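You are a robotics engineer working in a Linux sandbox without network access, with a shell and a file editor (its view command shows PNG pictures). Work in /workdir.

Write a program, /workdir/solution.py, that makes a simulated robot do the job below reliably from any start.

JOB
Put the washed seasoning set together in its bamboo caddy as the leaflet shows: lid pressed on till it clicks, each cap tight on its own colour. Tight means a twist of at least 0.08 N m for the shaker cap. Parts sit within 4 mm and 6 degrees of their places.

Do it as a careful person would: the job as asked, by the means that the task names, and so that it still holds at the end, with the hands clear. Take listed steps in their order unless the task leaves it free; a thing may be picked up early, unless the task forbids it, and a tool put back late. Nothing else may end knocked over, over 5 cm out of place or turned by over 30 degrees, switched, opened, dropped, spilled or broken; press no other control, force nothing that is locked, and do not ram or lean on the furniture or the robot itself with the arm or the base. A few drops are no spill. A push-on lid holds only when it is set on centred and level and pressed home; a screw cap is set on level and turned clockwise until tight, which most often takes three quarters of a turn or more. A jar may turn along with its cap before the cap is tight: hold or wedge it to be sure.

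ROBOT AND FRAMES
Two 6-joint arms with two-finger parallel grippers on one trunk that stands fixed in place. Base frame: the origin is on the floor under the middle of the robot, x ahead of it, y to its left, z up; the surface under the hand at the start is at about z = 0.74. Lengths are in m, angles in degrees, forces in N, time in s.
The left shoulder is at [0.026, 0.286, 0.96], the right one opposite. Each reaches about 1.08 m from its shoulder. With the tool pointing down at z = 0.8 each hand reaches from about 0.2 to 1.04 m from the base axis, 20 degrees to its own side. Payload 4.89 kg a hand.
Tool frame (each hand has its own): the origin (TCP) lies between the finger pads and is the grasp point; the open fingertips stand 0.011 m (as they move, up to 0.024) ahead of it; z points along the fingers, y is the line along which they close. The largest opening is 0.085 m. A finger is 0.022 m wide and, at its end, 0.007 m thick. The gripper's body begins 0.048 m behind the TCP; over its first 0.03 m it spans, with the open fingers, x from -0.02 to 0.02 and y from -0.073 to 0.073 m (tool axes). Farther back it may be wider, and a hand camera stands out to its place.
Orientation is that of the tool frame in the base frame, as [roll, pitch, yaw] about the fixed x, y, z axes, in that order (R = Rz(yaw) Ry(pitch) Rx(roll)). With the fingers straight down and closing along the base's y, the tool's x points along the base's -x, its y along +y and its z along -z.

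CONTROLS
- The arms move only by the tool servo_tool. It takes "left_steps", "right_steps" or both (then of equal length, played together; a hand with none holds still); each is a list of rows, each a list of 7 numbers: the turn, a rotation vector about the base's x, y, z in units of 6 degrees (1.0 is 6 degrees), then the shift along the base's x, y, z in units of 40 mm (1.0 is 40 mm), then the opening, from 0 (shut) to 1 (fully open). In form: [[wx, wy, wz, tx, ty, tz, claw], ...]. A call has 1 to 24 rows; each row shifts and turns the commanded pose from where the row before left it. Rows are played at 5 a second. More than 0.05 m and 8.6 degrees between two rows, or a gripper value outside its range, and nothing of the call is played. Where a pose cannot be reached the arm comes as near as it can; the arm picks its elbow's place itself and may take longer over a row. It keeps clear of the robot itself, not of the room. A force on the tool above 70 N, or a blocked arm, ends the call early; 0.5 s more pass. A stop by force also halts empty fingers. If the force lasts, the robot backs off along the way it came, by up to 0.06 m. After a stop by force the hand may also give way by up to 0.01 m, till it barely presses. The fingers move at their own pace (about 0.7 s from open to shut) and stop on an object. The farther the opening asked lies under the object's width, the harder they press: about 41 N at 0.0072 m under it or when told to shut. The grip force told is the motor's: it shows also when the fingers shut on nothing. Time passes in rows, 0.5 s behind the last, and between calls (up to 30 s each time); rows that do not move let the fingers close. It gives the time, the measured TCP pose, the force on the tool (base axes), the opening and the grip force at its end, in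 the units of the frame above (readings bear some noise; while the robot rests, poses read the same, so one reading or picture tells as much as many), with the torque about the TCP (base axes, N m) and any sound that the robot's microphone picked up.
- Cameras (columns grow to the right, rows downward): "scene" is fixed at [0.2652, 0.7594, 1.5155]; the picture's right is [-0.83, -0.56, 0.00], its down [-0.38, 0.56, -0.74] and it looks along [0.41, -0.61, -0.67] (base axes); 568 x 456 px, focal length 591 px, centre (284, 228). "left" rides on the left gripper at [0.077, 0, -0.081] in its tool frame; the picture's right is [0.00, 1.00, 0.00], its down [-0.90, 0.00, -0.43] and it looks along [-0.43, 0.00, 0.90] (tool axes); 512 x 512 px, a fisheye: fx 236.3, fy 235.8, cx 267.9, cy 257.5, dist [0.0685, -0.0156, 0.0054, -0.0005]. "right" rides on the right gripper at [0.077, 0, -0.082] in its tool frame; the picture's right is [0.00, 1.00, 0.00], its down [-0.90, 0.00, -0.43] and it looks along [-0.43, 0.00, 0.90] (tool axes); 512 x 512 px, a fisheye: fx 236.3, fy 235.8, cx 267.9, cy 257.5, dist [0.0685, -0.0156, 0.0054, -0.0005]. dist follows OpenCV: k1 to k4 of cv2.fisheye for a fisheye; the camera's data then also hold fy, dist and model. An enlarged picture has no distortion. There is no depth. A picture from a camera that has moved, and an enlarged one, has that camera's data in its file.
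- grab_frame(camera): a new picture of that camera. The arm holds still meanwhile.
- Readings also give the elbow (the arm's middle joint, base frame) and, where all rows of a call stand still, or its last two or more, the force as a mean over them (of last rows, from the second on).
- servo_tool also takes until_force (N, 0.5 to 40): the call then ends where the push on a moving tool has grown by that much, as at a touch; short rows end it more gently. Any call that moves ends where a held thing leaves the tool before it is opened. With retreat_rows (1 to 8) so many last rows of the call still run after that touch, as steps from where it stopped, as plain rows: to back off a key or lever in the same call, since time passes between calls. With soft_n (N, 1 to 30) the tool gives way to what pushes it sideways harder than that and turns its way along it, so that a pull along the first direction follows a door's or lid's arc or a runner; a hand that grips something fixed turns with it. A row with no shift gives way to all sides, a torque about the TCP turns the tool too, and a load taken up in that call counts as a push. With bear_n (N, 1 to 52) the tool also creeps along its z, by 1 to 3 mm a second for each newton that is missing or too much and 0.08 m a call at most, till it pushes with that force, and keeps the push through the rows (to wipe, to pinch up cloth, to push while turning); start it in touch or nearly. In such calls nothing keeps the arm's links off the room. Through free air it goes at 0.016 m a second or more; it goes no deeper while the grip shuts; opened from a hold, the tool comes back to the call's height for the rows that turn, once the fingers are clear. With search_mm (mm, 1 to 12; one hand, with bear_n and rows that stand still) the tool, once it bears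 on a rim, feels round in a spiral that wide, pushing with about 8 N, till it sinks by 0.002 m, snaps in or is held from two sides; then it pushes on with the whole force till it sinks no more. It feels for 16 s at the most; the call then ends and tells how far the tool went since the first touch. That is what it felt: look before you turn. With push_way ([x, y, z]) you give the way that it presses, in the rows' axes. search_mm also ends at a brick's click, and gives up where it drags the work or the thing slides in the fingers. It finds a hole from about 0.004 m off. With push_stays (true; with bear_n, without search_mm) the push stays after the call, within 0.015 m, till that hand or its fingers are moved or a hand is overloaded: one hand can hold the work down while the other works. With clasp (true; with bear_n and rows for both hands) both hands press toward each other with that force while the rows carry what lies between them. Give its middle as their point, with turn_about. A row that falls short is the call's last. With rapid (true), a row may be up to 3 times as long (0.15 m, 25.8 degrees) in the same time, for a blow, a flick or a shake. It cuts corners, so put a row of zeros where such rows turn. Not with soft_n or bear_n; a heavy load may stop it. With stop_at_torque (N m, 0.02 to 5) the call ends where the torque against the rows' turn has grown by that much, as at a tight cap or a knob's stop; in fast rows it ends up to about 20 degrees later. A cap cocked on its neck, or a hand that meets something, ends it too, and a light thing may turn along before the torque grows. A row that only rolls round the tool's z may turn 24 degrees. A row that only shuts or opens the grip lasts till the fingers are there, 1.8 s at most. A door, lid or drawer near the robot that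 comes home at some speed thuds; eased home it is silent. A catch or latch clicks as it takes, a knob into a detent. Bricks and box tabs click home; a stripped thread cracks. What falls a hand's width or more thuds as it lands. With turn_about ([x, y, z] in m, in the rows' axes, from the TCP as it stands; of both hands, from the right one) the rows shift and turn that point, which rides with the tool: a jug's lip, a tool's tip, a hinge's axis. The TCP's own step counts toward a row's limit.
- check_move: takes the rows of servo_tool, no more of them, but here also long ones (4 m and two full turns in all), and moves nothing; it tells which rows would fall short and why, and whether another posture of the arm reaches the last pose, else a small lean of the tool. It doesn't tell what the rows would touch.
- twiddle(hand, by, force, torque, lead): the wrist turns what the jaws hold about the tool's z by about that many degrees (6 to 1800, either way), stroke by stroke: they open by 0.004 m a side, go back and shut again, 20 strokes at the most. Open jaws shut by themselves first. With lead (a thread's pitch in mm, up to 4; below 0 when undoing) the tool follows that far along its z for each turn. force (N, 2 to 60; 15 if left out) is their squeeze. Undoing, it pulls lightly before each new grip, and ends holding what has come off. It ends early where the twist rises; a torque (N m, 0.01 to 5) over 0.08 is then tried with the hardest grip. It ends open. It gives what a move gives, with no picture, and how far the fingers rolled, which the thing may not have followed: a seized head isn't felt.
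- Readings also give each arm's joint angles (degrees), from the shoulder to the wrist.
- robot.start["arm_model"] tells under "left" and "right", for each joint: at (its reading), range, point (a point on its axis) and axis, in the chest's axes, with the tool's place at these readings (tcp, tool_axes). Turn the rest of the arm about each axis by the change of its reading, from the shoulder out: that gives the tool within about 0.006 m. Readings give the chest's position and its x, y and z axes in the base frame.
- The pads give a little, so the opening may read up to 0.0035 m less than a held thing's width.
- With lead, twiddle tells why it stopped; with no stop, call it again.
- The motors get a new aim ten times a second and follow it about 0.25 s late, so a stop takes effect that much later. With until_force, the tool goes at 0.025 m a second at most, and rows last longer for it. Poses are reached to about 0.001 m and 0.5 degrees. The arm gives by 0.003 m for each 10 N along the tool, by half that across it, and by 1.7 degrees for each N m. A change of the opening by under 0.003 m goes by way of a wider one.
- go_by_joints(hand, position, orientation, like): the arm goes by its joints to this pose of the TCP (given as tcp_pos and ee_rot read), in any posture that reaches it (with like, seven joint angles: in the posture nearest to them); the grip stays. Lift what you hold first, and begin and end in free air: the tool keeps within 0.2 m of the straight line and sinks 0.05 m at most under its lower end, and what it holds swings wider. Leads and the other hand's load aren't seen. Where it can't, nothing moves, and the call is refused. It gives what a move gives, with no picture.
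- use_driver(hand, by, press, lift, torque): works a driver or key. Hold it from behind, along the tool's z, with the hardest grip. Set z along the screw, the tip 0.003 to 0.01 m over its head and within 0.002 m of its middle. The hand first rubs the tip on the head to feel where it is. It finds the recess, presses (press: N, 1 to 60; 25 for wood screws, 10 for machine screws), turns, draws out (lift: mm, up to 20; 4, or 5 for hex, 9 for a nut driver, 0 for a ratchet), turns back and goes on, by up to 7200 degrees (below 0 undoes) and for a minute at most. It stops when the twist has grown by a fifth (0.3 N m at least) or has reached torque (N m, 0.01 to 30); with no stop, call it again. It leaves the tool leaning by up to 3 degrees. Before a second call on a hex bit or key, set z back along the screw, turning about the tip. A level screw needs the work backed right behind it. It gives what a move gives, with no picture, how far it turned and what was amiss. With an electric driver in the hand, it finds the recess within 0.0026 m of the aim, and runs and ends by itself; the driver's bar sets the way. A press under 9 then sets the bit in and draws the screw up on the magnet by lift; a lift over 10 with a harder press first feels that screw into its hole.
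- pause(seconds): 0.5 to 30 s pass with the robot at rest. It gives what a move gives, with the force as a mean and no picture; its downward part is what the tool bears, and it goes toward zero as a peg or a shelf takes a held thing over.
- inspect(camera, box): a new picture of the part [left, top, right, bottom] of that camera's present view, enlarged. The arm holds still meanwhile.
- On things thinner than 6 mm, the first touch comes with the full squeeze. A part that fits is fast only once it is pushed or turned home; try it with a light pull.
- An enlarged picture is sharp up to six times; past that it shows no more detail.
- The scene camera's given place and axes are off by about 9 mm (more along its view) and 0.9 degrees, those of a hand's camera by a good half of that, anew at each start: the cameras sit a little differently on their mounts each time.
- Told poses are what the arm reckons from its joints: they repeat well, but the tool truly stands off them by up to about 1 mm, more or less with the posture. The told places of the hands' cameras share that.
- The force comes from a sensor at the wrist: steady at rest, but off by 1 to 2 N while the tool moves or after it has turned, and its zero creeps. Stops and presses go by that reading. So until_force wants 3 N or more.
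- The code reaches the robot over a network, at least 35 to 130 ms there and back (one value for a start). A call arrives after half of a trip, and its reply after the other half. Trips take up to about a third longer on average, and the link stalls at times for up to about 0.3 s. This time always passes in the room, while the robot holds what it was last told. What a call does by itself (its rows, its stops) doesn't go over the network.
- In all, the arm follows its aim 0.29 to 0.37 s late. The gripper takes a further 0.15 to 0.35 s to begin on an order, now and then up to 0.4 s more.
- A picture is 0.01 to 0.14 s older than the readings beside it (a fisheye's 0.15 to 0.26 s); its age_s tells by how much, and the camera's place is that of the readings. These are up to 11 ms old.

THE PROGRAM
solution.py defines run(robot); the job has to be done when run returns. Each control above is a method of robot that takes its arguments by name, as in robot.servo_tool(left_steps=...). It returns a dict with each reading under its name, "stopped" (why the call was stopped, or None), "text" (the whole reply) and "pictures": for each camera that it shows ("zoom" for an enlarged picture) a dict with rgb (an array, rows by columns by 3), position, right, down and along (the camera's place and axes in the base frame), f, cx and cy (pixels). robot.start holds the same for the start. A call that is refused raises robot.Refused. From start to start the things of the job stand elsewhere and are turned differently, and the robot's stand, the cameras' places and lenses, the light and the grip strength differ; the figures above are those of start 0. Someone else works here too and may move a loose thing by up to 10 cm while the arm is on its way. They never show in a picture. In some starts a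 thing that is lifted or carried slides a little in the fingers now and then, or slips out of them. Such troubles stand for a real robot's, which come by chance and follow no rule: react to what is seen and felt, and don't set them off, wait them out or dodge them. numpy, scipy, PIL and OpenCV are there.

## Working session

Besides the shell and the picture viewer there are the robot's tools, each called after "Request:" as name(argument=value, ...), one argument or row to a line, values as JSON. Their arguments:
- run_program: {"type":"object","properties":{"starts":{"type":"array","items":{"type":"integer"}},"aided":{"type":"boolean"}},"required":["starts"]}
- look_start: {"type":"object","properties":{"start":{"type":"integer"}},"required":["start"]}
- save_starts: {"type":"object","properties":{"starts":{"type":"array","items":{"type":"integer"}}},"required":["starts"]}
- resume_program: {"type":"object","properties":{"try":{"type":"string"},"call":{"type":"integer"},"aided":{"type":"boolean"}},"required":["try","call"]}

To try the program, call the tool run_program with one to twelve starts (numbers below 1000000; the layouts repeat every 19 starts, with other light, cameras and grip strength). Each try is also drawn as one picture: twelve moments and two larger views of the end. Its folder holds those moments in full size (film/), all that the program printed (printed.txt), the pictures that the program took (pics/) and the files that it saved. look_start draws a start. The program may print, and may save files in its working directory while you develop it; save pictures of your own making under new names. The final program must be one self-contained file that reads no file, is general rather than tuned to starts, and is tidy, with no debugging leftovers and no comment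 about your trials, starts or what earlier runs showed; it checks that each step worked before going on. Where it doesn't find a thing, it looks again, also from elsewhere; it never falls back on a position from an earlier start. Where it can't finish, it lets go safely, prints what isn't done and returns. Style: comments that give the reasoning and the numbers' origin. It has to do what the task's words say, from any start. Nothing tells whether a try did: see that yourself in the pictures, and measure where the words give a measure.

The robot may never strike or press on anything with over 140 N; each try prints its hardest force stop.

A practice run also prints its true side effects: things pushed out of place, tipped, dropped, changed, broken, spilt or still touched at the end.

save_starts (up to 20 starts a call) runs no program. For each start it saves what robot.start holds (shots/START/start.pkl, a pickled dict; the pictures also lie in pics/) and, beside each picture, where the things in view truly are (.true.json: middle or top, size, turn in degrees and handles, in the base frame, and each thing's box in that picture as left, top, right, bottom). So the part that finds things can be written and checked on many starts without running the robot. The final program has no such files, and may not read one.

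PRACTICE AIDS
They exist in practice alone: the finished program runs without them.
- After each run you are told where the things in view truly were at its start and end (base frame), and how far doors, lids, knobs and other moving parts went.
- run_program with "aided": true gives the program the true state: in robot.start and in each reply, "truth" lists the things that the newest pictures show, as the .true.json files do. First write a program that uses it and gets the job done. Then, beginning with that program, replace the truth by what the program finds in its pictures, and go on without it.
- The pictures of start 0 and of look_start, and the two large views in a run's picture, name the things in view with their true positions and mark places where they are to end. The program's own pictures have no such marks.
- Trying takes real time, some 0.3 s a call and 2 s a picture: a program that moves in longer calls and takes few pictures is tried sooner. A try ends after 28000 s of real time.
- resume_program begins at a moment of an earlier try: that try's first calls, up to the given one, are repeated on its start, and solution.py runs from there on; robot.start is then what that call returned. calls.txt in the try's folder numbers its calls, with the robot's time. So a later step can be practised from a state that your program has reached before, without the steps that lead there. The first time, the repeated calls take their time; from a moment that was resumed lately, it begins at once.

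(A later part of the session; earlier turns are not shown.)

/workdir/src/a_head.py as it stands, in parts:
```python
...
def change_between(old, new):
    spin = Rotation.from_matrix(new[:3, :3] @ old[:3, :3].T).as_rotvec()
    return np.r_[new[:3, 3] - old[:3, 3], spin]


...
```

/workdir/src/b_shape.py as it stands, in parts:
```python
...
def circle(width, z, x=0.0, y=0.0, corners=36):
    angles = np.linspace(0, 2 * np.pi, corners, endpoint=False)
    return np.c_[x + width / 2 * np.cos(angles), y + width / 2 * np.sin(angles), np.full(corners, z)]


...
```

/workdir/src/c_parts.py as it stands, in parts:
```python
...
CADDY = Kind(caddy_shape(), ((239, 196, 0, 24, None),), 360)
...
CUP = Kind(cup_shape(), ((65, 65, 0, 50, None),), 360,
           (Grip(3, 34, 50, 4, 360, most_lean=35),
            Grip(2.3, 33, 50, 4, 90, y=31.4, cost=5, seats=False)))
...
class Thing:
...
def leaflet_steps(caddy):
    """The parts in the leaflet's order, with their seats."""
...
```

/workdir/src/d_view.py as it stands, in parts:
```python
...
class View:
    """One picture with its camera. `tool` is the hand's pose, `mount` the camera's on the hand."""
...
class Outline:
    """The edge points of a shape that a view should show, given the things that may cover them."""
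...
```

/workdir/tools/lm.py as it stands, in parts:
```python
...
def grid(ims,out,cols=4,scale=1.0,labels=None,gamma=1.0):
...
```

```bash
cd /workdir && cat src/g_plan.py src/h_job.py src/z_dev.py; cat tools/lm.py exp/plantest.py
```

```text
# ---------------------------------------------------------------- planning

@dataclass(eq=False)
class Grasp:
    grip: Grip
    lean: int
    tool: np.ndarray    # in the part's frame

    @property
    def opened(self):
        return round(self.grip.width + 2 * self.grip.gap)

    @property
    def cost(self):
        """Leaning lengthens the reach but uses less of the pads. One way it also lowers the camera."""
        return self.grip.cost + abs(self.lean) * (1.3 if self.lean < 0 else 1.0)


@dataclass(eq=False)
class Transfer:
    cost: float
    arm: Arm
    grasp: Grasp
    goal: np.ndarray            # the part's pose at the end
    seat: np.ndarray = None     # None where it is only set down on the table


@functools.lru_cache(maxsize=None)
def grasps_of(kind):
    grasps = []
    for grip in kind.grips:
        sides = (0, 180) if grip.x or grip.y or grip.every == 360 else (0,)
        leans = range(-grip.most_lean, grip.most_lean + 1, 5)
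        for around, side, lean in itertools.product(range(0, 360, grip.every), sides, leans):
            tip = grip.low + PAD_HALF_WIDTH * abs(np.sin(np.radians(lean)))
            middle = (tip + grip.top) / 2
            back = fingertip(grip.width) - (middle - tip) / np.cos(np.radians(lean))
            spot = turn("z", around) @ upright(grip.x * MM, grip.y * MM, middle * MM, grip.yaw + side)
            grasps.append(Grasp(grip, lean, spot @ turn("y", lean) @ DOWN @ shift(z=-back * MM)))
    return grasps


def clearance(points, things):
    """The least distance from the points to the things, up to 30 mm."""
    least = 0.03
    for thing in things:
        around = thing.kind.radius + thing.kind.height + least
        near = points[length(points - thing.pose[:3, 3]) < around]
        if len(near):
            least = min(least, thing.distance(near).min())
    return least


def crowding(tool, opening, things):
    """A cost for the hand at this pose: none with 8 mm of room all round, endless under 1 mm."""
    points = carry(tool, hand_points(opening))
    bulk = points[hand_points(opening)[:, 2] < -0.02]
    room = min(clearance(points, things), bulk[:, 2].min() - TABLE) / MM
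    return np.inf if room < 1 else 0.7 * max(0.0, 8 - room) ** 2


def best_transfer(arms, thing, pose, goals, others, seating, extra=None, limit=np.inf):
    """The cheapest way for one hand to take a part from a pose to one of the goals, or None."""
    grasps = [grasp for grasp in grasps_of(thing.kind) if grasp.grip.seats or not seating]
    tools = np.array([grasp.tool for grasp in grasps])
    takes, puts = pose @ tools, np.array(goals)[:, None] @ tools
    options = []
    for arm in arms:
        # The part must be able to go straight up and down; 3 mm are kept for what a closer look may change.
        can_take, can_put = (arm.reaches(poses, 3 * MM) & arm.reaches(shift(z=lift) @ poses)
                             for poses, lift in ((takes, 0.06), (puts, thing.depth + 0.015)))
        roll_take, roll_put = arm.posture(takes)[1], arm.posture(puts)[1]
        costs = [grasp.cost for grasp in grasps] + (abs(roll_take - roll_put) + abs(roll_put)) / 60
        options += [(costs[i, k], arm, i, k) for i, k in zip(*np.nonzero(can_take & can_put))]
    best, at_take = None, {}
    for cost, arm, i, k in sorted(options, key=lambda option: option[0]):
        if cost >= limit:
            break
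        if k not in at_take:
            at_take[k] = crowding(takes[k], grasps[k].opened, others)
        cost += at_take[k]
        if cost < limit:
            cost += crowding(puts[i, k], grasps[k].opened, others)
        if cost < limit and extra:
            cost += extra(arm, puts[i, k])
        if cost < limit:
            best, limit = Transfer(cost, arm, grasps[k], goals[i]), cost
    return best


def free_spots(kind, others, area):
    """Points of the table, inside the polygon `area`, with room for a part and the fingers round it."""
    low, high = area.min(axis=0), area.max(axis=0)
    grid = itertools.product(np.arange(low[0], high[0], 0.015), np.arange(low[1], high[1], 0.015))
    spots = np.array([(x, y, TABLE + 5 * MM) for x, y in grid if cv2.pointPolygonTest(area, (x, y), False) >= 0])
    room = np.full(len(spots), 1.0)
    for thing in others:
        room = np.minimum(room, thing.distance(spots))
        # Not inside the open frame or tub either.
        room[length(spots[:, :2] - thing.pose[:2, 3]) < 0.7 * thing.kind.radius] = 0
    return spots[:, :2], room - kind.radius


def plan(arms, thing, seats, others, area, extra=None):
    """The next transfer for a part: into its seat, or first to a spot from where that goes better."""
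    goals = [thing.base.pose @ seat for seat in seats]
    best = best_transfer(arms, thing, thing.pose, goals, others, True, extra)
    limit = np.inf
    if best:
        best.seat, limit = inverse(thing.base.pose) @ best.goal, best.cost
    # Setting a part down on the way is worth it only if it saves 25 degrees of lean or the like.
    limit -= 25
    spots, room = free_spots(thing.kind, others, area)
    farthest = np.max([length(spots - arm.base[:2]) for arm in arms], axis=0)
    dislike = 600 * np.maximum(0, 0.04 - room) + 100 * np.maximum(0, farthest - 0.86)
    dislike += 10 * (length(spots - goals[0][:2, 3]) + length(spots - thing.pose[:2, 3]))
    dislike[room < 0.012] = np.inf
    for _ in range(8):
        k = np.argmin(dislike)
        for yaw in range(0, thing.kind.period or 1, 30):
            between = upright(*spots[k], TABLE, yaw)
            left = limit - dislike[k]
            if not left > 0:
                break
            first = best_transfer(arms, thing, thing.pose, alike(thing.kind, between), others, False, None, left)
            second = first and best_transfer(arms, thing, between, goals, others, True, extra, left - first.cost)
            if second:
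                best, limit = first, dislike[k] + first.cost + second.cost
        dislike[length(spots - spots[k]) < 0.06] = np.inf
    return best


def alike(kind, pose):
    """All poses in which a part looks the same as in this one."""
    return [pose @ turn("z", yaw) for yaw in range(0, 360, kind.period or 15)]


# ---------------------------------------------------------------- the job

def note(*a):
    pass


def show(*a):
    pass


class Job:
    def __init__(self, robot):
        readings = dict(robot.start)
        self.arms = [Arm(robot, side, readings) for side in HANDS]
        self.caddy = Thing("caddy", CADDY, "bamboo", seated=True)
        self.parts = leaflet_steps(self.caddy)
        self.things = [self.caddy, *self.parts]
        self.area = None

    def others(self, *left_out):
        return [thing for thing in self.things if thing not in left_out and thing.pose is not None]

    def covers(self, view, thing):
        """The things that may stand between the camera and this one."""
        line = np.linspace(view.eye, thing.pose[:3, 3], 20)
        return [(other.kind.shape, other.pose) for other in self.others(thing)
                if other.distance(line).min() < thing.kind.radius]

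    def travel(self, arm, goal, load=None):
        for other in self.arms:
            if other is not arm:
                self.park(other)
        self.fly(arm, goal, load)

    def park(self, arm):
        rest = shift(0.42, 0.62 * arm.sign, 1.0) @ DOWN
        if length(change_between(arm.aim, rest)) > 0.02:
            self.fly(arm, rest)

    def fly(self, arm, goal, load=None):
        points = hand_points(round(max(arm.opening, 0)))
        if load is not None:
            points = np.r_[points, load]
        floor = max(carry(thing.pose, thing.kind.hull)[:, 2].max() for thing in self.parts if thing.pose is not None) + 0.015

        def aloft(pose):
            return arm.drawn_in(shift(z=max(0.0, floor - carry(pose, points)[:, 2].min())) @ pose)

        up, over = aloft(arm.aim), aloft(goal)
        arm.play(arm.line(arm.aim, up, 0.03) + [aloft(p) for p in arm.line(up, over)] + arm.line(over, goal, 0.03))

    def take(self, thing, transfer):
        arm, grasp = transfer.arm, transfer.grasp
        above = shift(z=thing.kind.height - grasp.grip.low * MM + 0.015)
        arm.claw = grasp.opened
        self.travel(arm, arm.drawn_in(above @ thing.pose @ grasp.tool))
        arm.settle()
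        view = arm.look(carry(thing.pose, thing.kind.hull))
        pose, share = search(view, thing.kind, thing.pose, 9 * MM, 10, self.covers(view, thing))
        show("take", thing, view, pose, share)
        if share < 0.4:
            raise Trouble(f"the {thing.name} is not where it was")
        thing.pose = upright(*pose[:2, 3], TABLE, yaw_of(pose if thing.kind.period else thing.pose))
        tool = thing.pose @ grasp.tool
        arm.move(shift(z=-0.008) @ above @ tool)
        if arm.feel(tool, 5):
            raise Trouble(f"the fingers met something at the {thing.name}")
        arm.set_claw(0)
        note("grip", arm.opening, arm.readings[arm.side + "_grip_force"], arm.force)
        held = inverse(arm.pose) @ thing.pose
        arm.rise(0.02, 0.008)
        note("lifted", arm.opening, arm.force)
        return held

    def in_hand(self, arm, thing, grasp, held, view):
        pose = view.tool @ held
        axes, pads = view.tool[:3, :3], carry(view.tool, [0, 0, (fingertip(grasp.grip.width) - 8) * MM])
        spins = axes * np.radians([1.0, 3, 1.0])
        give = np.block([[axes * [2 * MM, 0.7 * MM, 1 * MM], np.cross(spins.T, pose[:3, 3] - pads).T],
                         [np.zeros((3, 3)), spins]])
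        thing.pose = pose
        pose, share = fit(view, thing.kind.shape, pose, give, 4 * MM, self.covers(view, thing))
        show("held", thing, view, pose, share)
        thing.pose = pose
        return inverse(view.tool) @ pose

    def put(self, thing, transfer, held):
        arm, grasp, goal, seat = transfer.arm, transfer.grasp, transfer.goal, transfer.seat
        hover = shift(z=0.01 + (0 if seat is None else thing.depth))
        self.travel(arm, hover @ goal @ inverse(held), carry(held, thing.kind.hull))
        arm.settle()
        view = arm.look(carry(arm.pose @ held, thing.kind.hull))
        held = self.in_hand(arm, thing, grasp, held, view)
        if seat is not None:
            base = thing.base
            view = arm.look(carry(base.pose, base.kind.hull))
            pose, share = fit(view, base.kind.shape, base.pose, slack(1, 0.15, 0.1, 1), 2.5 * MM, self.covers(view, base))
            show("base", base, view, pose, share)
            base.pose = upright(*pose[:2, 3], base.pose[2, 3], yaw_of(pose))
            goal = base.pose @ seat
        tool = goal @ inverse(held)
        arm.move(shift(z=-0.006) @ hover @ tool)
        note("err", (change_between(arm.aim, arm.pose)[:3] / MM).round(1))
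        hit = arm.feel(shift(z=-0.003) @ tool, 4, 0.003)
        note("down", hit, (change_between(tool, arm.pose)[:3] / MM).round(1), arm.force)
        if thing.kind is LID:
            for force in (10, 20, 30, 40):
                reply = arm.play([arm.aim] * 6, may_stop=True, bear_n=force, push_way=[0, 0, -1])
                note("press", force, (change_between(tool, arm.pose)[:3] / MM).round(1), arm.force)
                if "click" in reply["text"]:
                    break
            arm.play([arm.aim] * 6, may_stop=True, bear_n=1, push_way=[0, 0, -1])
            note("relax", (change_between(tool, arm.pose)[:3] / MM).round(1), arm.force)
            arm.aim = arm.pose
        if thing.kind is CAP:
            axis = (arm.pose @ held)[:3, 3]
            total = 0
            for stroke in range(4):
                begin = arm.aim
                tight = False
                while True:
                    nxt = [shift(*axis) @ turn("z", -6 * k) @ shift(*-axis) @ arm.aim for k in range(1, 6)]
                    if not arm.reaches(nxt[-1]):
                        break
                    reply = arm.play(nxt, may_stop=True, bear_n=3, push_way=[0, 0, -1], stop_at_torque=0.2)
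                    total += 30
                    note("screw", total, (change_between(tool, arm.pose)[:3] / MM).round(1), arm.force, reply[arm.side + "_ft_torque"])
                    if reply["stopped"]:
                        tight = True
                        break
                if tight:
                    break
                arm.set_claw(grasp.opened)
                back = arm.aim
                while arm.reaches(shift(*axis) @ turn("z", 6) @ shift(*-axis) @ back):
                    back = shift(*axis) @ turn("z", 6) @ shift(*-axis) @ back
                arm.move(back)
                arm.set_claw(0)
        thing.pose = goal
        arm.set_claw(grasp.opened)
        arm.rise(thing.kind.height - grasp.grip.low * MM + 0.03)
        arm.settle()
        view = arm.look(carry(thing.pose, thing.kind.hull))
        pose, share = fit(view, thing.kind.shape, goal, slack(2, 1, 1, 3), 3 * MM, self.covers(view, thing))
        show("put", thing, view, pose, share)
        thing.pose = upright(*pose[:2, 3], goal[2, 3], yaw_of(pose))
        thing.seated = seat is not None

    def assemble(self):
        self.survey()
        for thing in self.parts:
            while not thing.seated:
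                seats = [seat for seat in thing.seats if not any(
                    other.seated and other.kind is thing.kind and apart(other.pose, thing.base.pose @ seat) < 0.02
                    for other in self.parts)]
                transfer = plan(self.arms, thing, seats, self.others(thing), self.area)
                note("PLAN", thing.name, transfer.arm.side, transfer.grasp.lean, transfer.seat is not None)
                self.put(thing, transfer, self.take(thing, transfer))
        for arm in self.arms:
            self.park(arm)


def run(robot):
    Job(robot).assemble()


# ======================================================================== DEV ONLY
import pickle, time, traceback
_LOG = open("log.txt", "w")
_VIEWS = []
_STATE = {"n": 0, "t": 0, "truth": None}
_NAMES = {'tub': 'clear tub', 'dipper': 'little dipper', 'lid': 'tub lid', 'green shaker': 'peppercorn shaker', 'yellow shaker': 'cumin shaker', 'red shaker': 'chilli shaker', 'green cap': 'shaker cap', 'yellow cap': 'shaker cap', 'red cap': 'shaker cap', 'caddy': 'bamboo caddy'}
np.set_printoptions(suppress=True, linewidth=200)


def note(*a):
    print(f"[{_STATE['n']} {_STATE['t']:.0f}s]", *a, file=_LOG, flush=True)


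def _d(a, b):
    return (change_between(a, b) * [1e3, 1e3, 1e3, 57.3, 57.3, 57.3]).round(1)


def show(tag, thing, view, pose, share):
    ref = inverse(view.tool) if tag == "held" else np.eye(4)
    note(f"  v{len(_VIEWS)}", tag, thing.name, "%.2f" % share, _d(ref @ thing.pose, ref @ pose) if thing.pose is not None else pose[:3, 3].round(3))
    job = _STATE["job"]
    _VIEWS.append(dict(tag=tag, name=thing.name, index=job.things.index(thing), pic=dict(view.lens), tool=view.tool, mount=view.mount, opening=view.opening,
                       pose=pose, prior=thing.pose, share=share, world=[t.pose for t in job.things], n=_STATE["n"]))


class _Spy:
    def __init__(self, robot):
        self._robot, self.start, self.Refused = robot, robot.start, robot.Refused

    def __getattr__(self, name):
        def call(**kw):
            r = getattr(self._robot, name)(**kw)
            _STATE["n"] += 1
            _STATE["t"] = r.get("t", _STATE["t"])
            _STATE["truth"] = r.get("truth")
            odd = [k for k in r["text"].split("\n") if not k.startswith(("left_", "right_", "t:", "chest", "left joints", "right joints", "taken")) and "times" not in k and "as much as was asked" not in k]
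            if odd:
                note("   !", name, odd)
            return r
        return call


def _truth_survey(self):
    T = list(self.arms[0].robot.start["truth"])
    views = [View(a.robot.start["pictures"][a.side], a.pose, a.mount) for a in self.arms]
    for p in self.things:
        c = [t for t in T if t["name"] == _NAMES.get(p.name, p.name)]
        if p.kind is CAP:
            def hue(t):
                X = np.array(t["centre"]) + [0, 0, 0.008]
                v = min(views, key=lambda v: length(v.eye - X))
                r, g, b = sample(v.rgb, v.pixels(X[None]))[0]
                return r / g
            c.sort(key=hue)
        T.remove(c[0])
        p.pose = upright(*c[0]["centre"][:2], TABLE, c[0]["yaw"])
    self.area = cv2.convexHull(np.float32([p.pose[:2, 3] for p in self.parts]))[:, 0]
    for arm in self.arms:
        self.calibrate(arm)


def _calibrate(self, arm):
    near = sorted(self.parts, key=lambda t: length(t.pose[:2, 3] - [0.7, 0.3 * arm.sign]))
    focus = np.mean([t.pose[:3, 3] for t in near[:2]], axis=0)
    views = []
    for yaw, height in ((-135, 0.2), (-45, 0.14), (45, 0.26), (135, 0.14)):
        self.travel(arm, arm.drawn_in(upright(*focus[:2], TABLE + height, yaw) @ DOWN))
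        arm.settle()
        views.append(arm.look(carry(arm.pose, [[0.09, 0.1, 0.14], [0.09, -0.1, 0.14], [-0.07, 0, 0.14]])))
    things = self.others()
    S = [(i, v) for i, t in enumerate(things) for v in views if Outline(v, t.kind.shape, t.pose).share_seen > 0.4]
    poses, m = fit_together([t.kind.shape for t in things], [t.pose for t in things], [slack(3, 0.01, 0.01, 3)] * len(things), S, 9 * MM, mount_slack=slack(4, 4, 0.6, 0.6))
    arm.mount = views[0].mount
    note("mount", arm.side, _d(arm.told_mount, arm.mount), [(things[i].name[:5], round(float(a), 2)) for (i, v), (a, b) in zip(S, m)])
    for v in views:
        show("cal", things[0], v, poses[0], 0)


if "truth" and not hasattr(Job, "survey"):
    Job.survey, Job.calibrate = _truth_survey, _calibrate


def run(robot):
    t0 = time.time()
    job = _STATE["job"] = Job(_Spy(robot))
    try:
        job.assemble()
    except Exception:
        note(traceback.format_exc())
        print("CRASH", traceback.format_exc()[-300:])
    note("END real %.0f cpu %.0f" % (time.time() - t0, time.process_time()))
    pickle.dump(_VIEWS, open("views.pkl", "wb"))
import sys,pickle,numpy as np
from PIL import Image, ImageDraw
def grid(ims,out,cols=4,scale=1.0,labels=None,gamma=1.0):
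    ims=[Image.fromarray(np.uint8(255*(np.clip(i,0,255)/255.)**gamma)) for i in ims]
    ims=[i.convert('RGB').resize((int(i.width*scale),int(i.height*scale)),Image.LANCZOS) for i in ims]
    w=max(i.width for i in ims);h=max(i.height for i in ims); cols=min(cols,len(ims))
    M=Image.new('RGB',(w*cols,h*((len(ims)+cols-1)//cols)))
    for k,i in enumerate(ims):
        if labels: ImageDraw.Draw(i).text((2,2),str(labels[k]),fill=(255,255,0))
        M.paste(i,((k%cols)*w,(k//cols)*h))
    M.save(out)
if __name__=='__main__':
    L=pickle.load(open(sys.argv[1],'rb')); tags=sys.argv[5].split(',')
    S=[(i,l) for i,l in enumerate(L) if (l['tag'] in tags and 'dist' not in l['pic']) or str(i) in tags or tags==['all']]
    grid([l['pic']['rgb'] for i,l in S],sys.argv[2],int(sys.argv[3]),float(sys.argv[4]),[f"{i} {l['tag']}" for i,l in S],0.8)
import pickle,json,sys,time,types
for f in('a_head','b_shape','c_parts','d_view','f_arm','g_plan'): exec(open(f'src/{f}.py').read())
NAMES={'tub':'clear tub','dipper':'little dipper','lid':'tub lid','green shaker':'peppercorn shaker','yellow shaker':'cumin shaker','red shaker':'chilli shaker','green cap':'shaker cap','yellow cap':'shaker cap','red cap':'shaker cap','caddy':'bamboo caddy'}
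def truth(s):
    T={}
    for c in ('scene','left','right'):
        for t in json.load(open(f'/workdir/shots/{s}/pics/000_{c}.true.json'))['things']: T[(t['name'],tuple(t['centre']))]=t
    T=list(T.values())
    if s%19==8: T.append(dict(name='bamboo caddy',centre=[0.89,0.047],yaw=-90))
    if s%19==16: T.append(dict(name='bamboo caddy',centre=[0.84,0.047],yaw=-90))
    return T
if __name__=='__main__':
  for s in range(19):
    d=pickle.load(open(f'shots/{s}/start.pkl','rb')); robot=types.SimpleNamespace(start=d)
    arms=[Arm(robot,h,dict(d)) for h in HANDS]
    if s==0:
        for a in arms: print(a.base,a.sidestep,a.wrist_link,a.tool_length,a.span,a.posture(a.pose),d[a.side+'_joint angles'])
    caddy=Thing('caddy',CADDY,'bamboo'); parts=leaflet_steps(caddy); T=truth(s)
    for p in [caddy]+parts:
        t=[t for t in T if t['name']==NAMES.get(p.name,p.name)][0]; T.remove(t); p.pose=upright(*t['centre'][:2],TABLE,t['yaw'])
    area=cv2.convexHull(np.float32([p.pose[:2,3] for p in parts]))[:,0]
    out=[];t0=time.time()
    for p in parts:
        others=[o for o in [caddy]+parts if o is not p]
        seats=[q for q in p.seats if not any(o.seated and o.kind is p.kind and apart(o.pose,p.base.pose@q)<0.01 for o in others)]
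        txt=''
        for k in range(4):
            tr=plan(arms,p,seats,others,area)
            if tr is None: txt+='NONE'; p.pose=p.base.pose@seats[0]; break
            txt+=f"{tr.arm.side[0].upper()}{tr.grasp.lean}{'*' if tr.grasp.grip.cost else ''}"+(f"({tr.cost-tr.grasp.cost:.0f})" if tr.cost-tr.grasp.cost>9 else ''); p.pose=tr.goal
            if tr.seat is not None: break
            txt+='>'
        p.seated=True; out.append(p.name.split()[-1][:3]+':'+txt)
    print(s,' '.join(out),'%.0fs'%(time.time()-t0))
```

View /workdir/start0/pics/000_scene.png

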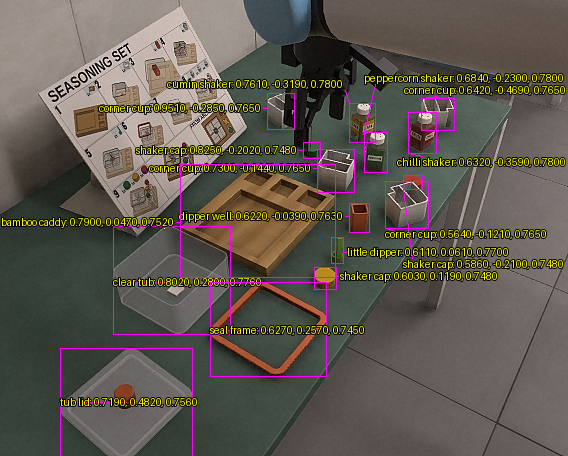

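```bash
cd /workdir && cat > tools/lib.py <<'EOF'
import pickle,json,sys,time,types,glob,os
sys.path.insert(0,'/workdir/tools')
for f in sorted(glob.glob('/workdir/src/[a-y]_*.py')): exec(compile(open(f).read(),f,'exec'))
from lm import grid
np.set_printoptions(suppress=True,linewidth=200,precision=3)
def mkview(r): return View(r['pic'],r['tool'],r['mount'],r['opening'])
def world(r):
    c=Thing('caddy',CADDY,'bamboo'); T=[c]+leaflet_steps(c)
    for t,p in zip(T,r['world']): t.pose=p
    return T
def overlay(view,items,scale=2,gamma=0.8,covers=()):
    im=np.uint8(255*(np.clip(view.rgb,0,255)/255)**gamma)
    im=cv2.resize(im,None,fx=scale,fy=scale,interpolation=cv2.INTER_CUBIC)
    for shape,pose,col in items:
        try: o=Outline(view,shape,pose,covers)
        except Exception as e: print(e); continue
        for p in o.pixels:
            cv2.circle(im,tuple(int(round(v*16)) for v in (p+0.5)*scale-0.5),16,col,-1,cv2.LINE_AA,4)
    return im
def D(a,b): return (change_between(a,b)*[1e3,1e3,1e3,57.3,57.3,57.3]).round(1)
EOF
grep -v '   !' runs/008_start0/log.txt | head -70 | cut -c1-160; python3 - <<'EOF'
exec(open('/workdir/tools/lib.py').read())
V=pickle.load(open('/workdir/runs/008_start0/views.pkl','rb'))
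ims=[]
for i in (8,9,11,14):
    r=V[i]; v=mkview(r); ims.append(overlay(v,[],1.5))
grid(ims,'/workdir/v/a.png',2)
EOF
```

```text
[13 25s] mount left [-0.3  1.6  0.2 -0.1  0.4  0.3] [('tub', 1.0), ('tub', 0.82), ('tub', 0.96), ('tub', 0.95), ('seal ', 0.95), ('seal ', 0.91), ('seal ', 1.0)
[13 25s]   v0 cal caddy 0.00 [0. 0. 0. 0. 0. 0.]
[13 25s]   v1 cal caddy 0.00 [0. 0. 0. 0. 0. 0.]
[13 25s]   v2 cal caddy 0.00 [0. 0. 0. 0. 0. 0.]
[13 25s]   v3 cal caddy 0.00 [0. 0. 0. 0. 0. 0.]
[26 53s] mount right [-0.5 -1.9 -0.2  0.  -0.2 -0.1] [('corne', 0.75), ('corne', 0.81), ('corne', 0.76), ('corne', 0.89), ('corne', 0.82), ('green', 0.78), ('gr
[26 53s]   v4 cal caddy 0.00 [0. 0. 0. 0. 0. 0.]
[26 53s]   v5 cal caddy 0.00 [0. 0. 0. 0. 0. 0.]
[26 53s]   v6 cal caddy 0.00 [0. 0. 0. 0. 0. 0.]
[26 53s]   v7 cal caddy 0.00 [0. 0. 0. 0. 0. 0.]
[26 53s] PLAN tub left 0 True
[30 65s]   v8 take tub 0.85 [ 0.3 -0.2  0.1  0.1  0.1  0. ]
[33 70s] grip 2.9 36.3 [ 0.4  0.1 -0.4]
[34 72s] lifted 2.9 [ 0.5  0.1 -1.6]
[37 77s]   v9 held tub 0.58 [ 2.8  1.2 -0.   0.1  2.4 -0.2]
[38 77s]   v10 base caddy 0.90 [-0.5  0.3 -0.   0.  -0.   0.1]
[39 78s] err [ 0.2 -0.3  0.1]
[40 81s] down True [-0.2  0.2  2.5] [-0.3  0.2 -0.9]
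[44 85s]   v11 put tub 0.71 [-0.4  1.3  2.6  0.5 -0.1 -0.1]
[44 85s] PLAN dipper well left 0 True
[47 91s]   v12 take dipper well 1.00 [-0.7 -0.   0.6  0.1  0.   0.1]
[50 96s] grip 29.3 40.4 [-0.2  0.7  0.3]
[51 97s] lifted 29.3 [ 0.   0.8 -1.2]
[54 103s]   v13 held dipper well 0.99 [-0.4 -0.2 -1.1 -0.2 -0.4 -0.7]
[55 103s]   v14 base tub 0.75 [-0.4 -2.6  0.2 -0.1  0.   0. ]
[56 104s] err [-0.5  0.4 -0.8]
[57 106s] down True [-0.6  0.5  8.1] [0.3 0.2 1.1]
[61 110s]   v15 put dipper well 0.70 [ 3.3  0.4 -2.9  0.1 -0.8  0.2]
[61 110s] PLAN corner cup left 0 True
[64 115s]   v16 take corner cup 0.82 [-0.3  0.5  0.4 -0.  -0.1  0.3]
[67 119s] grip 2.9 36.0 [ 0.1 -1.   0.5]
[68 121s] lifted 2.9 [-0.5 -0.3 -1.1]
[71 126s]   v17 held corner cup 0.88 [-0.4  1.5 -0.7 -0.2 -0.3  0.1]
[72 126s]   v18 base tub 0.75 [ 0.9  1.2 -0.2 -0.1 -0.1 -0. ]
[73 127s] err [ 0.1 -0.2  0.3]
[75 134s] down True [-0.1 -0.1  1.6] [0.4 0.4 0.5]
[79 139s]   v19 put corner cup 0.81 [ 0.   0.3  1.6  0.1 -0.3 -0.2]
[79 139s] PLAN corner cup right 0 True
[83 151s]   v20 take corner cup 0.81 [-0.3 -0.4  0.1  0.2 -0.  -0.2]
[86 156s] grip 2.9 35.0 [-0.8 -0.5  0.4]
[87 157s] lifted 2.9 [-0.3 -0.2 -0.3]
[90 164s]   v21 held corner cup 0.80 [ 1.4  1.7 -0.2 -0.1 -0.4  0. ]
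[91 164s]   v22 base tub 0.78 [ 0.  -1.3 -0.1 -0.2  0.1 -0. ]
[92 165s] err [-0.1 -0.4  0.4]
[94 172s] down True [ 0.6 -0.2  1.6] [-0.5  0.4  0.4]
[98 176s]   v23 put corner cup 0.80 [ 0.1  1.   1.1  0.3 -0.3 -0.2]
[98 176s] PLAN corner cup left 0 True
[103 190s]   v24 take corner cup 0.84 [-0.   0.3  0.5  0.1 -0.1 -0.3]
[106 195s] grip 2.9 35.8 [ 0.6 -0.5 -0.1]
[107 197s] lifted 2.9 [ 0.5  0.1 -1.3]
[110 202s]   v25 held corner cup 0.86 [-0.3 -1.6  3.1 -0.5 -0.5 -0.4]
[111 202s]   v26 base tub 0.96 [ 0.3 -0.3  0.1 -0.1 -0.1 -0.2]
[112 203s] err [ 0.2 -0.1  0.4]
[114 210s] down True [ 0.2 -0.2  2.6] [0.1 0.2 0.7]
[118 214s]   v27 put corner cup 0.76 [ 0.3  0.9  1.2  0.4 -0.2  0.3]
[118 214s] PLAN corner cup right 0 True
[122 226s]   v28 take corner cup 0.84 [-0.5 -0.4  0.1  0.1 -0.2  0.2]
[125 231s] grip 2.9 35.9 [ 0.9 -0.8 -0.4]
[126 232s] lifted 2.9 [ 1.5 -0.6 -1.2]
[129 239s]   v29 held corner cup 0.87 [-0.1 -1.4 -0.4 -0.4 -0.5 -0.4]
[130 239s]   v30 base tub 0.96 [ 0.3  0.6 -0.2  0.   0.   0.3]
[131 240s] err [0.3 0.3 0.1]
[133 247s] down True [0.9 0.  2. ] [-0.1  0.2  0.3]
[137 252s]   v31 put corner cup 0.80 [ 0.   1.5  1.1  0.8 -0.1  0. ]
[137 252s] PLAN dipper right 0 True
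[140 256s]   v32 take dipper 0.95 [ 0.3 -0.1  0.1 -0.  -0.1  1.9]
[143 260s] grip 3.2 35.8 [ 0.  -0.1 -0.1]
[144 262s] lifted 3.2 [-0.3 -0.1 -0.9]
[147 267s]   v33 held dipper 0.94 [ 0.3 -0.4 -0.4  0.9 -0.1 -1.2]
[148 267s]   v34 base dipper well 0.83 [-2.2  0.7  0.1  0.  -0.  -0.7]
```

View /workdir/v/a.png

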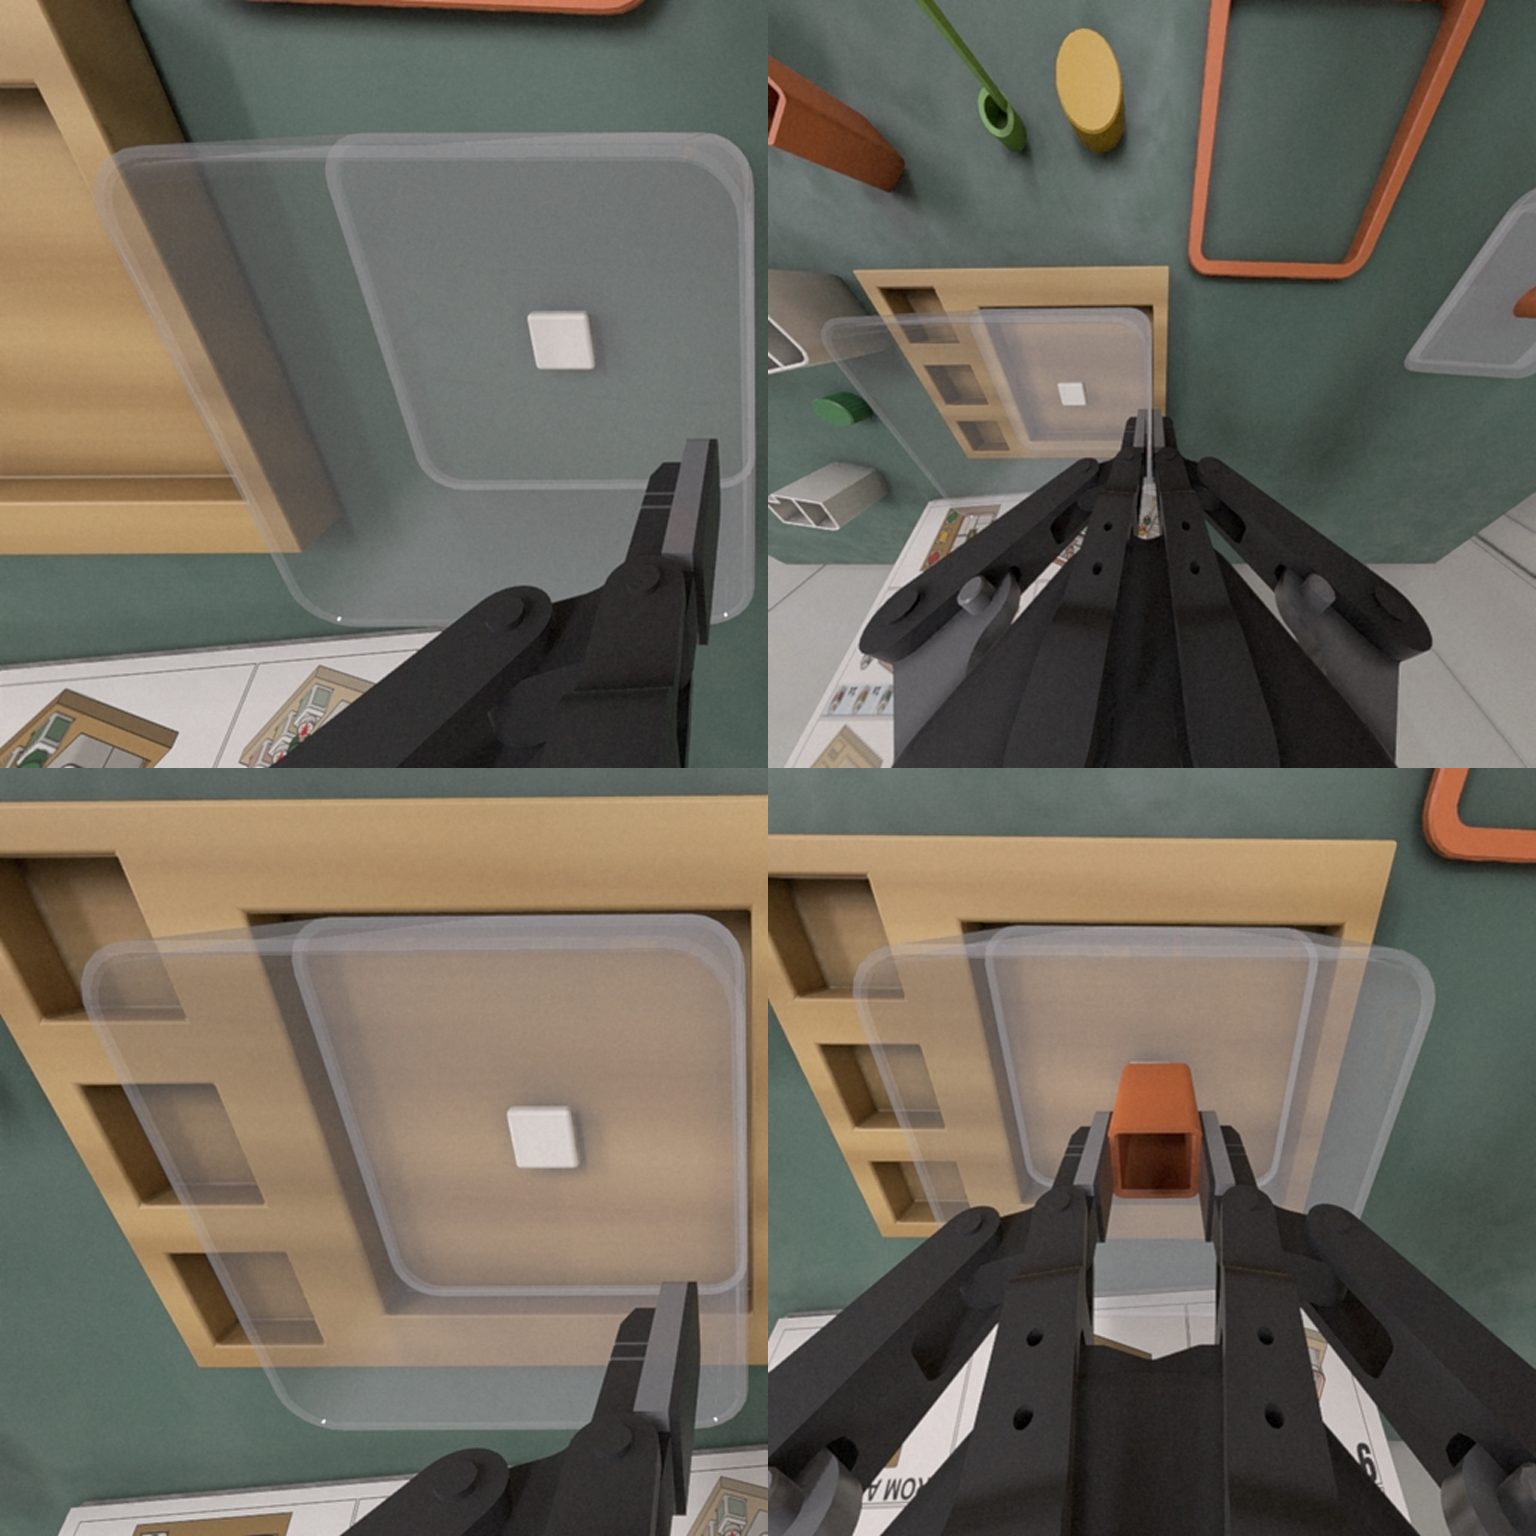

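```bash
cd /workdir && grep -v '   !' runs/008_start0/log.txt | sed -n 71,400p | grep -v -e 'err ' -e 'grip ' -e lifted | awk '!/screw/ || /screw (30|150|300|450|480|510|540|570|600) /' | cut -c1-120; python3 - <<'EOF'
exec(open('/workdir/tools/lib.py').read())
V=pickle.load(open('/workdir/runs/008_start0/views.pkl','rb'))
ims=[]
for i in (16,25):
    r=V[i]; v=mkview(r); ims.append(overlay(v,[(CUP.shape,r['pose'],(255,0,0))],1.5))
grid(ims,'/workdir/v/a.png',2)
EOF
```

```text
[150 273s] down True [0.5 0.2 0.2] [ 0.9 -1.   0.1]
[154 277s]   v35 put dipper 0.81 [ 0.4  0.1  0.7  0.  -0.4 -2. ]
[154 277s] PLAN seal frame left 0 True
[159 290s]   v36 take seal frame 0.85 [-0.2 -0.1 -0.  -0.  -0.  -0. ]
[166 300s]   v37 held seal frame 0.95 [ 0.4 -0.4  0.2 -0.1  0.   0.1]
[167 300s]   v38 base tub 0.78 [-0.4  0.4  0.1 -0.  -0.  -0.4]
[169 304s] down True [-0.4 -0.1 -0.2] [-0.4  0.5  1. ]
[173 308s]   v39 put seal frame 0.84 [-0.5  0.6 -0.  -0.1 -0.1 -0.2]
[173 308s] PLAN lid left 0 True
[176 314s]   v40 take lid 0.99 [-0.2 -0.1  0.4 -0.  -0.   0.6]
[183 326s]   v41 held lid 0.92 [-0.3  0.2 -0.6 -0.1  0.1 -0.1]
[184 326s]   v42 base seal frame 0.95 [-0.1  0.3  0.2  0.  -0.  -0. ]
[186 329s] down True [0.2 0.  2. ] [-0.5  0.   1.3]
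[187 331s] press 10 [ 0.5 -0.1  1.8] [-1.1  0.4  8.1]
[188 333s] press 20 [ 1.1 -0.1  0.8] [-3.7  2.1 19. ]
[189 335s] press 30 [ 1.2 -0.3  0.7] [-2.9  2.2 27.8]
[190 337s] press 40 [ 1.6 -0.5 -1.2] [-4.8  3.  38.9]
[191 339s] relax [ 0.9 -0.3 -0.9] [ 2.3 -0.1  0.3]
[195 343s]   v43 put lid 0.87 [ 0.7  0.3  0.6  0.1 -0.1 -0.5]
[195 343s] PLAN green shaker right 0 True
[199 355s]   v44 take green shaker 0.98 [-0.5 -0.2 -0.3  0.   0.1 -0.3]
[206 369s]   v45 held green shaker 0.96 [ 0.6  0.1  0.7  0.   0.4 -0.3]
[207 369s]   v46 base caddy 0.81 [-0.2 -0.6 -0.   0.  -0.  -0.1]
[209 373s] down True [ 0.2  0.2 -0.5] [0.3 0.5 0.2]
[213 377s]   v47 put green shaker 0.95 [ 0.1  0.9 -0.8  0.   0.2  0.1]
[213 377s] PLAN yellow shaker right 0 True
[216 382s]   v48 take yellow shaker 0.99 [ 0.1 -0.1 -0.3  0.1  0.1  0.3]
[223 396s]   v49 held yellow shaker 0.95 [ 0.2 -0.4  0.5  0.   0.5  0.2]
[224 396s]   v50 base caddy 0.69 [ 0.3 -0.3  0.   0.   0.   0.1]
[226 400s] down True [ 0.2 -0.2 -0.2] [-1.3  0.1  0.6]
[230 405s]   v51 put yellow shaker 0.97 [ 0.3  0.2 -0.4  0.1  0.2 -0.1]
[230 405s] PLAN red shaker right 0 True
[233 409s]   v52 take red shaker 0.98 [ 0.1  0.4 -0.4  0.   0.1  0.5]
[240 424s]   v53 held red shaker 0.97 [ 0.2 -0.6  0.6  0.   0.5 -0.1]
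[241 424s]   v54 base caddy 0.57 [ 0.2 -0.1 -0.1  0.  -0.1 -0.4]
[243 428s] down True [-0.4 -0.5 -0.4] [0.  0.4 0.5]
[247 433s]   v55 put red shaker 0.97 [-0.2 -0.2 -0.4  0.   0.2 -0.3]
[247 433s] PLAN green cap right 0 True
[250 438s]   v56 take green cap 0.99 [-0.1 -0.4  0.1  0.   0.   8.1]
[257 449s]   v57 held green cap 0.93 [-1.  -0.1  0.8  0.3 -1.9 -0.1]
[258 449s]   v58 base green shaker 0.96 [-0.2 -0.2 -0.   0.   0.  -0.1]
[260 453s] down True [0.2 0.1 2.3] [ 0.6 -0.2  1.8]
[261 454s] screw 30 [0.  0.7 1.8] [ 1.  -0.3  2. ] [0.11, 0.03, 0.01]
[265 462s] screw 150 [1.1 1.  1.2] [ 0.8 -3.1  3. ] [-0.01, -0.17, 0.03]
[274 484s] screw 300 [0.6 0.1 0.1] [ 0.5 -1.7  5.2] [-0.26, 0.05, 0.0]
[279 493s] screw 450 [ 1.4  1.5 -0.9] [-0.3 -1.8  4.3] [0.11, -0.11, 0.02]
[284 509s] screw 480 [ 1.5  1.4 -0.7] [0.1 0.3 3.3] [-0.05, 0.04, 0.0]
[285 511s] screw 510 [ 1.4  1.  -1.2] [ 2.7 -0.1  2.6] [-0.06, -0.01, -0.02]
[286 512s] screw 540 [ 1.6  0.7 -1.3] [ 2.2 -0.6  2.4] [-0.19, -0.14, 0.12]
[287 514s] screw 570 [ 0.7  0.7 -2.1] [ 1.1  0.7 -1.2] [0.04, 0.08, -0.04]
[291 518s]   v59 put green cap 0.97 [-0.5  0.5 -1.6  0.   0.2  0.6]
[291 518s] PLAN yellow cap right 0 True
[294 524s]   v60 take yellow cap 1.00 [  0.1   0.2   0.   -0.    0.  -10.6]
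[301 536s]   v61 held yellow cap 0.96 [-0.  -0.3  0.5 -0.3 -0.6  0.1]
[302 536s]   v62 base yellow shaker 0.95 [-1.1  0.1 -0.1 -0.   0.  -0.9]
[304 539s] down True [-0.1  0.1  2.6] [-0.5 -0.4  0.4]
[305 540s] screw 30 [0.2 0.3 2.3] [-1.7  1.   3. ] [0.04, -0.14, 0.03]
[309 547s] screw 150 [0.7 0.  1.4] [-1.7 -2.1  3.5] [0.24, -0.27, 0.03]
[318 570s] screw 300 [0.1 0.5 0.9] [-0.6  0.5  4. ] [-0.07, 0.07, 0.02]
[323 579s] screw 450 [ 0.9  0.3 -0.4] [-2.3 -1.9  3.5] [0.24, -0.32, 0.03]
[328 594s] screw 480 [ 0.3  0.2 -1. ] [-0.6  0.2  4.8] [-0.16, 0.24, 0.0]
[329 596s] screw 510 [ 0.3  0.3 -1.2] [-1.2  0.4  2.8] [-0.14, 0.1, -0.01]
[330 597s] screw 540 [ 0.4  0.2 -1.6] [-0.8  0.3  3.4] [-0.07, 0.15, 0.12]
[331 598s] screw 570 [ 0.3  0.1 -2. ] [ 0.2  0.3 -1.6] [-0.04, 0.05, -0.03]
[335 603s]   v63 put yellow cap 1.00 [-0.5  0.4 -1.1 -0.   0.1  0.5]
[335 603s] PLAN red cap right 0 True
[338 609s]   v64 take red cap 1.00 [ 0.1 -0.2  0.1  0.   0.  11.8]
[345 621s]   v65 held red cap 0.96 [-0.1 -0.1  0.4 -0.3 -0.4 -0. ]
[346 621s]   v66 base red shaker 0.94 [-1.3 -0.2 -0.  -0.   0.  -0.8]
[348 625s] down True [ 0.  -0.   2.9] [-0.6 -0.1  0.9]
[349 626s] screw 30 [ 0.1 -0.1  2.6] [-0.5 -0.4  3.2] [0.08, -0.18, 0.03]
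[353 633s] screw 150 [ 0.7 -0.   1.6] [-0.6 -2.3  3.4] [0.03, -0.37, 0.03]
[362 657s] screw 300 [ 0.3 -0.2  0.7] [-0.4  1.   2.5] [-0.03, -0.01, 0.02]
[367 665s] screw 450 [ 0.4 -0.4 -0.2] [-1.1 -1.4  3.7] [0.23, -0.28, 0.03]
[372 680s] screw 480 [ 0.1 -0.1 -0.2] [1.  1.3 2.4] [-0.23, 0.23, 0.01]
[373 682s] screw 510 [ 0.1  0.2 -0.5] [1.9 1.7 2.5] [-0.07, 0.01, 0.01]
[374 684s] screw 540 [ 0.4  0.3 -0.6] [1.5 2.4 2.9] [-0.01, -0.02, 0.14]
[375 685s] screw 570 [ 0.  -0.3 -1.2] [ 0.5  1.1 -1.9] [-0.14, 0.21, -0.02]
[379 690s]   v67 put red cap 1.00 [-0.3 -0.2 -1.4  0.1 -0.  -0. ]
[380 695s] END real 1039 cpu 8
```

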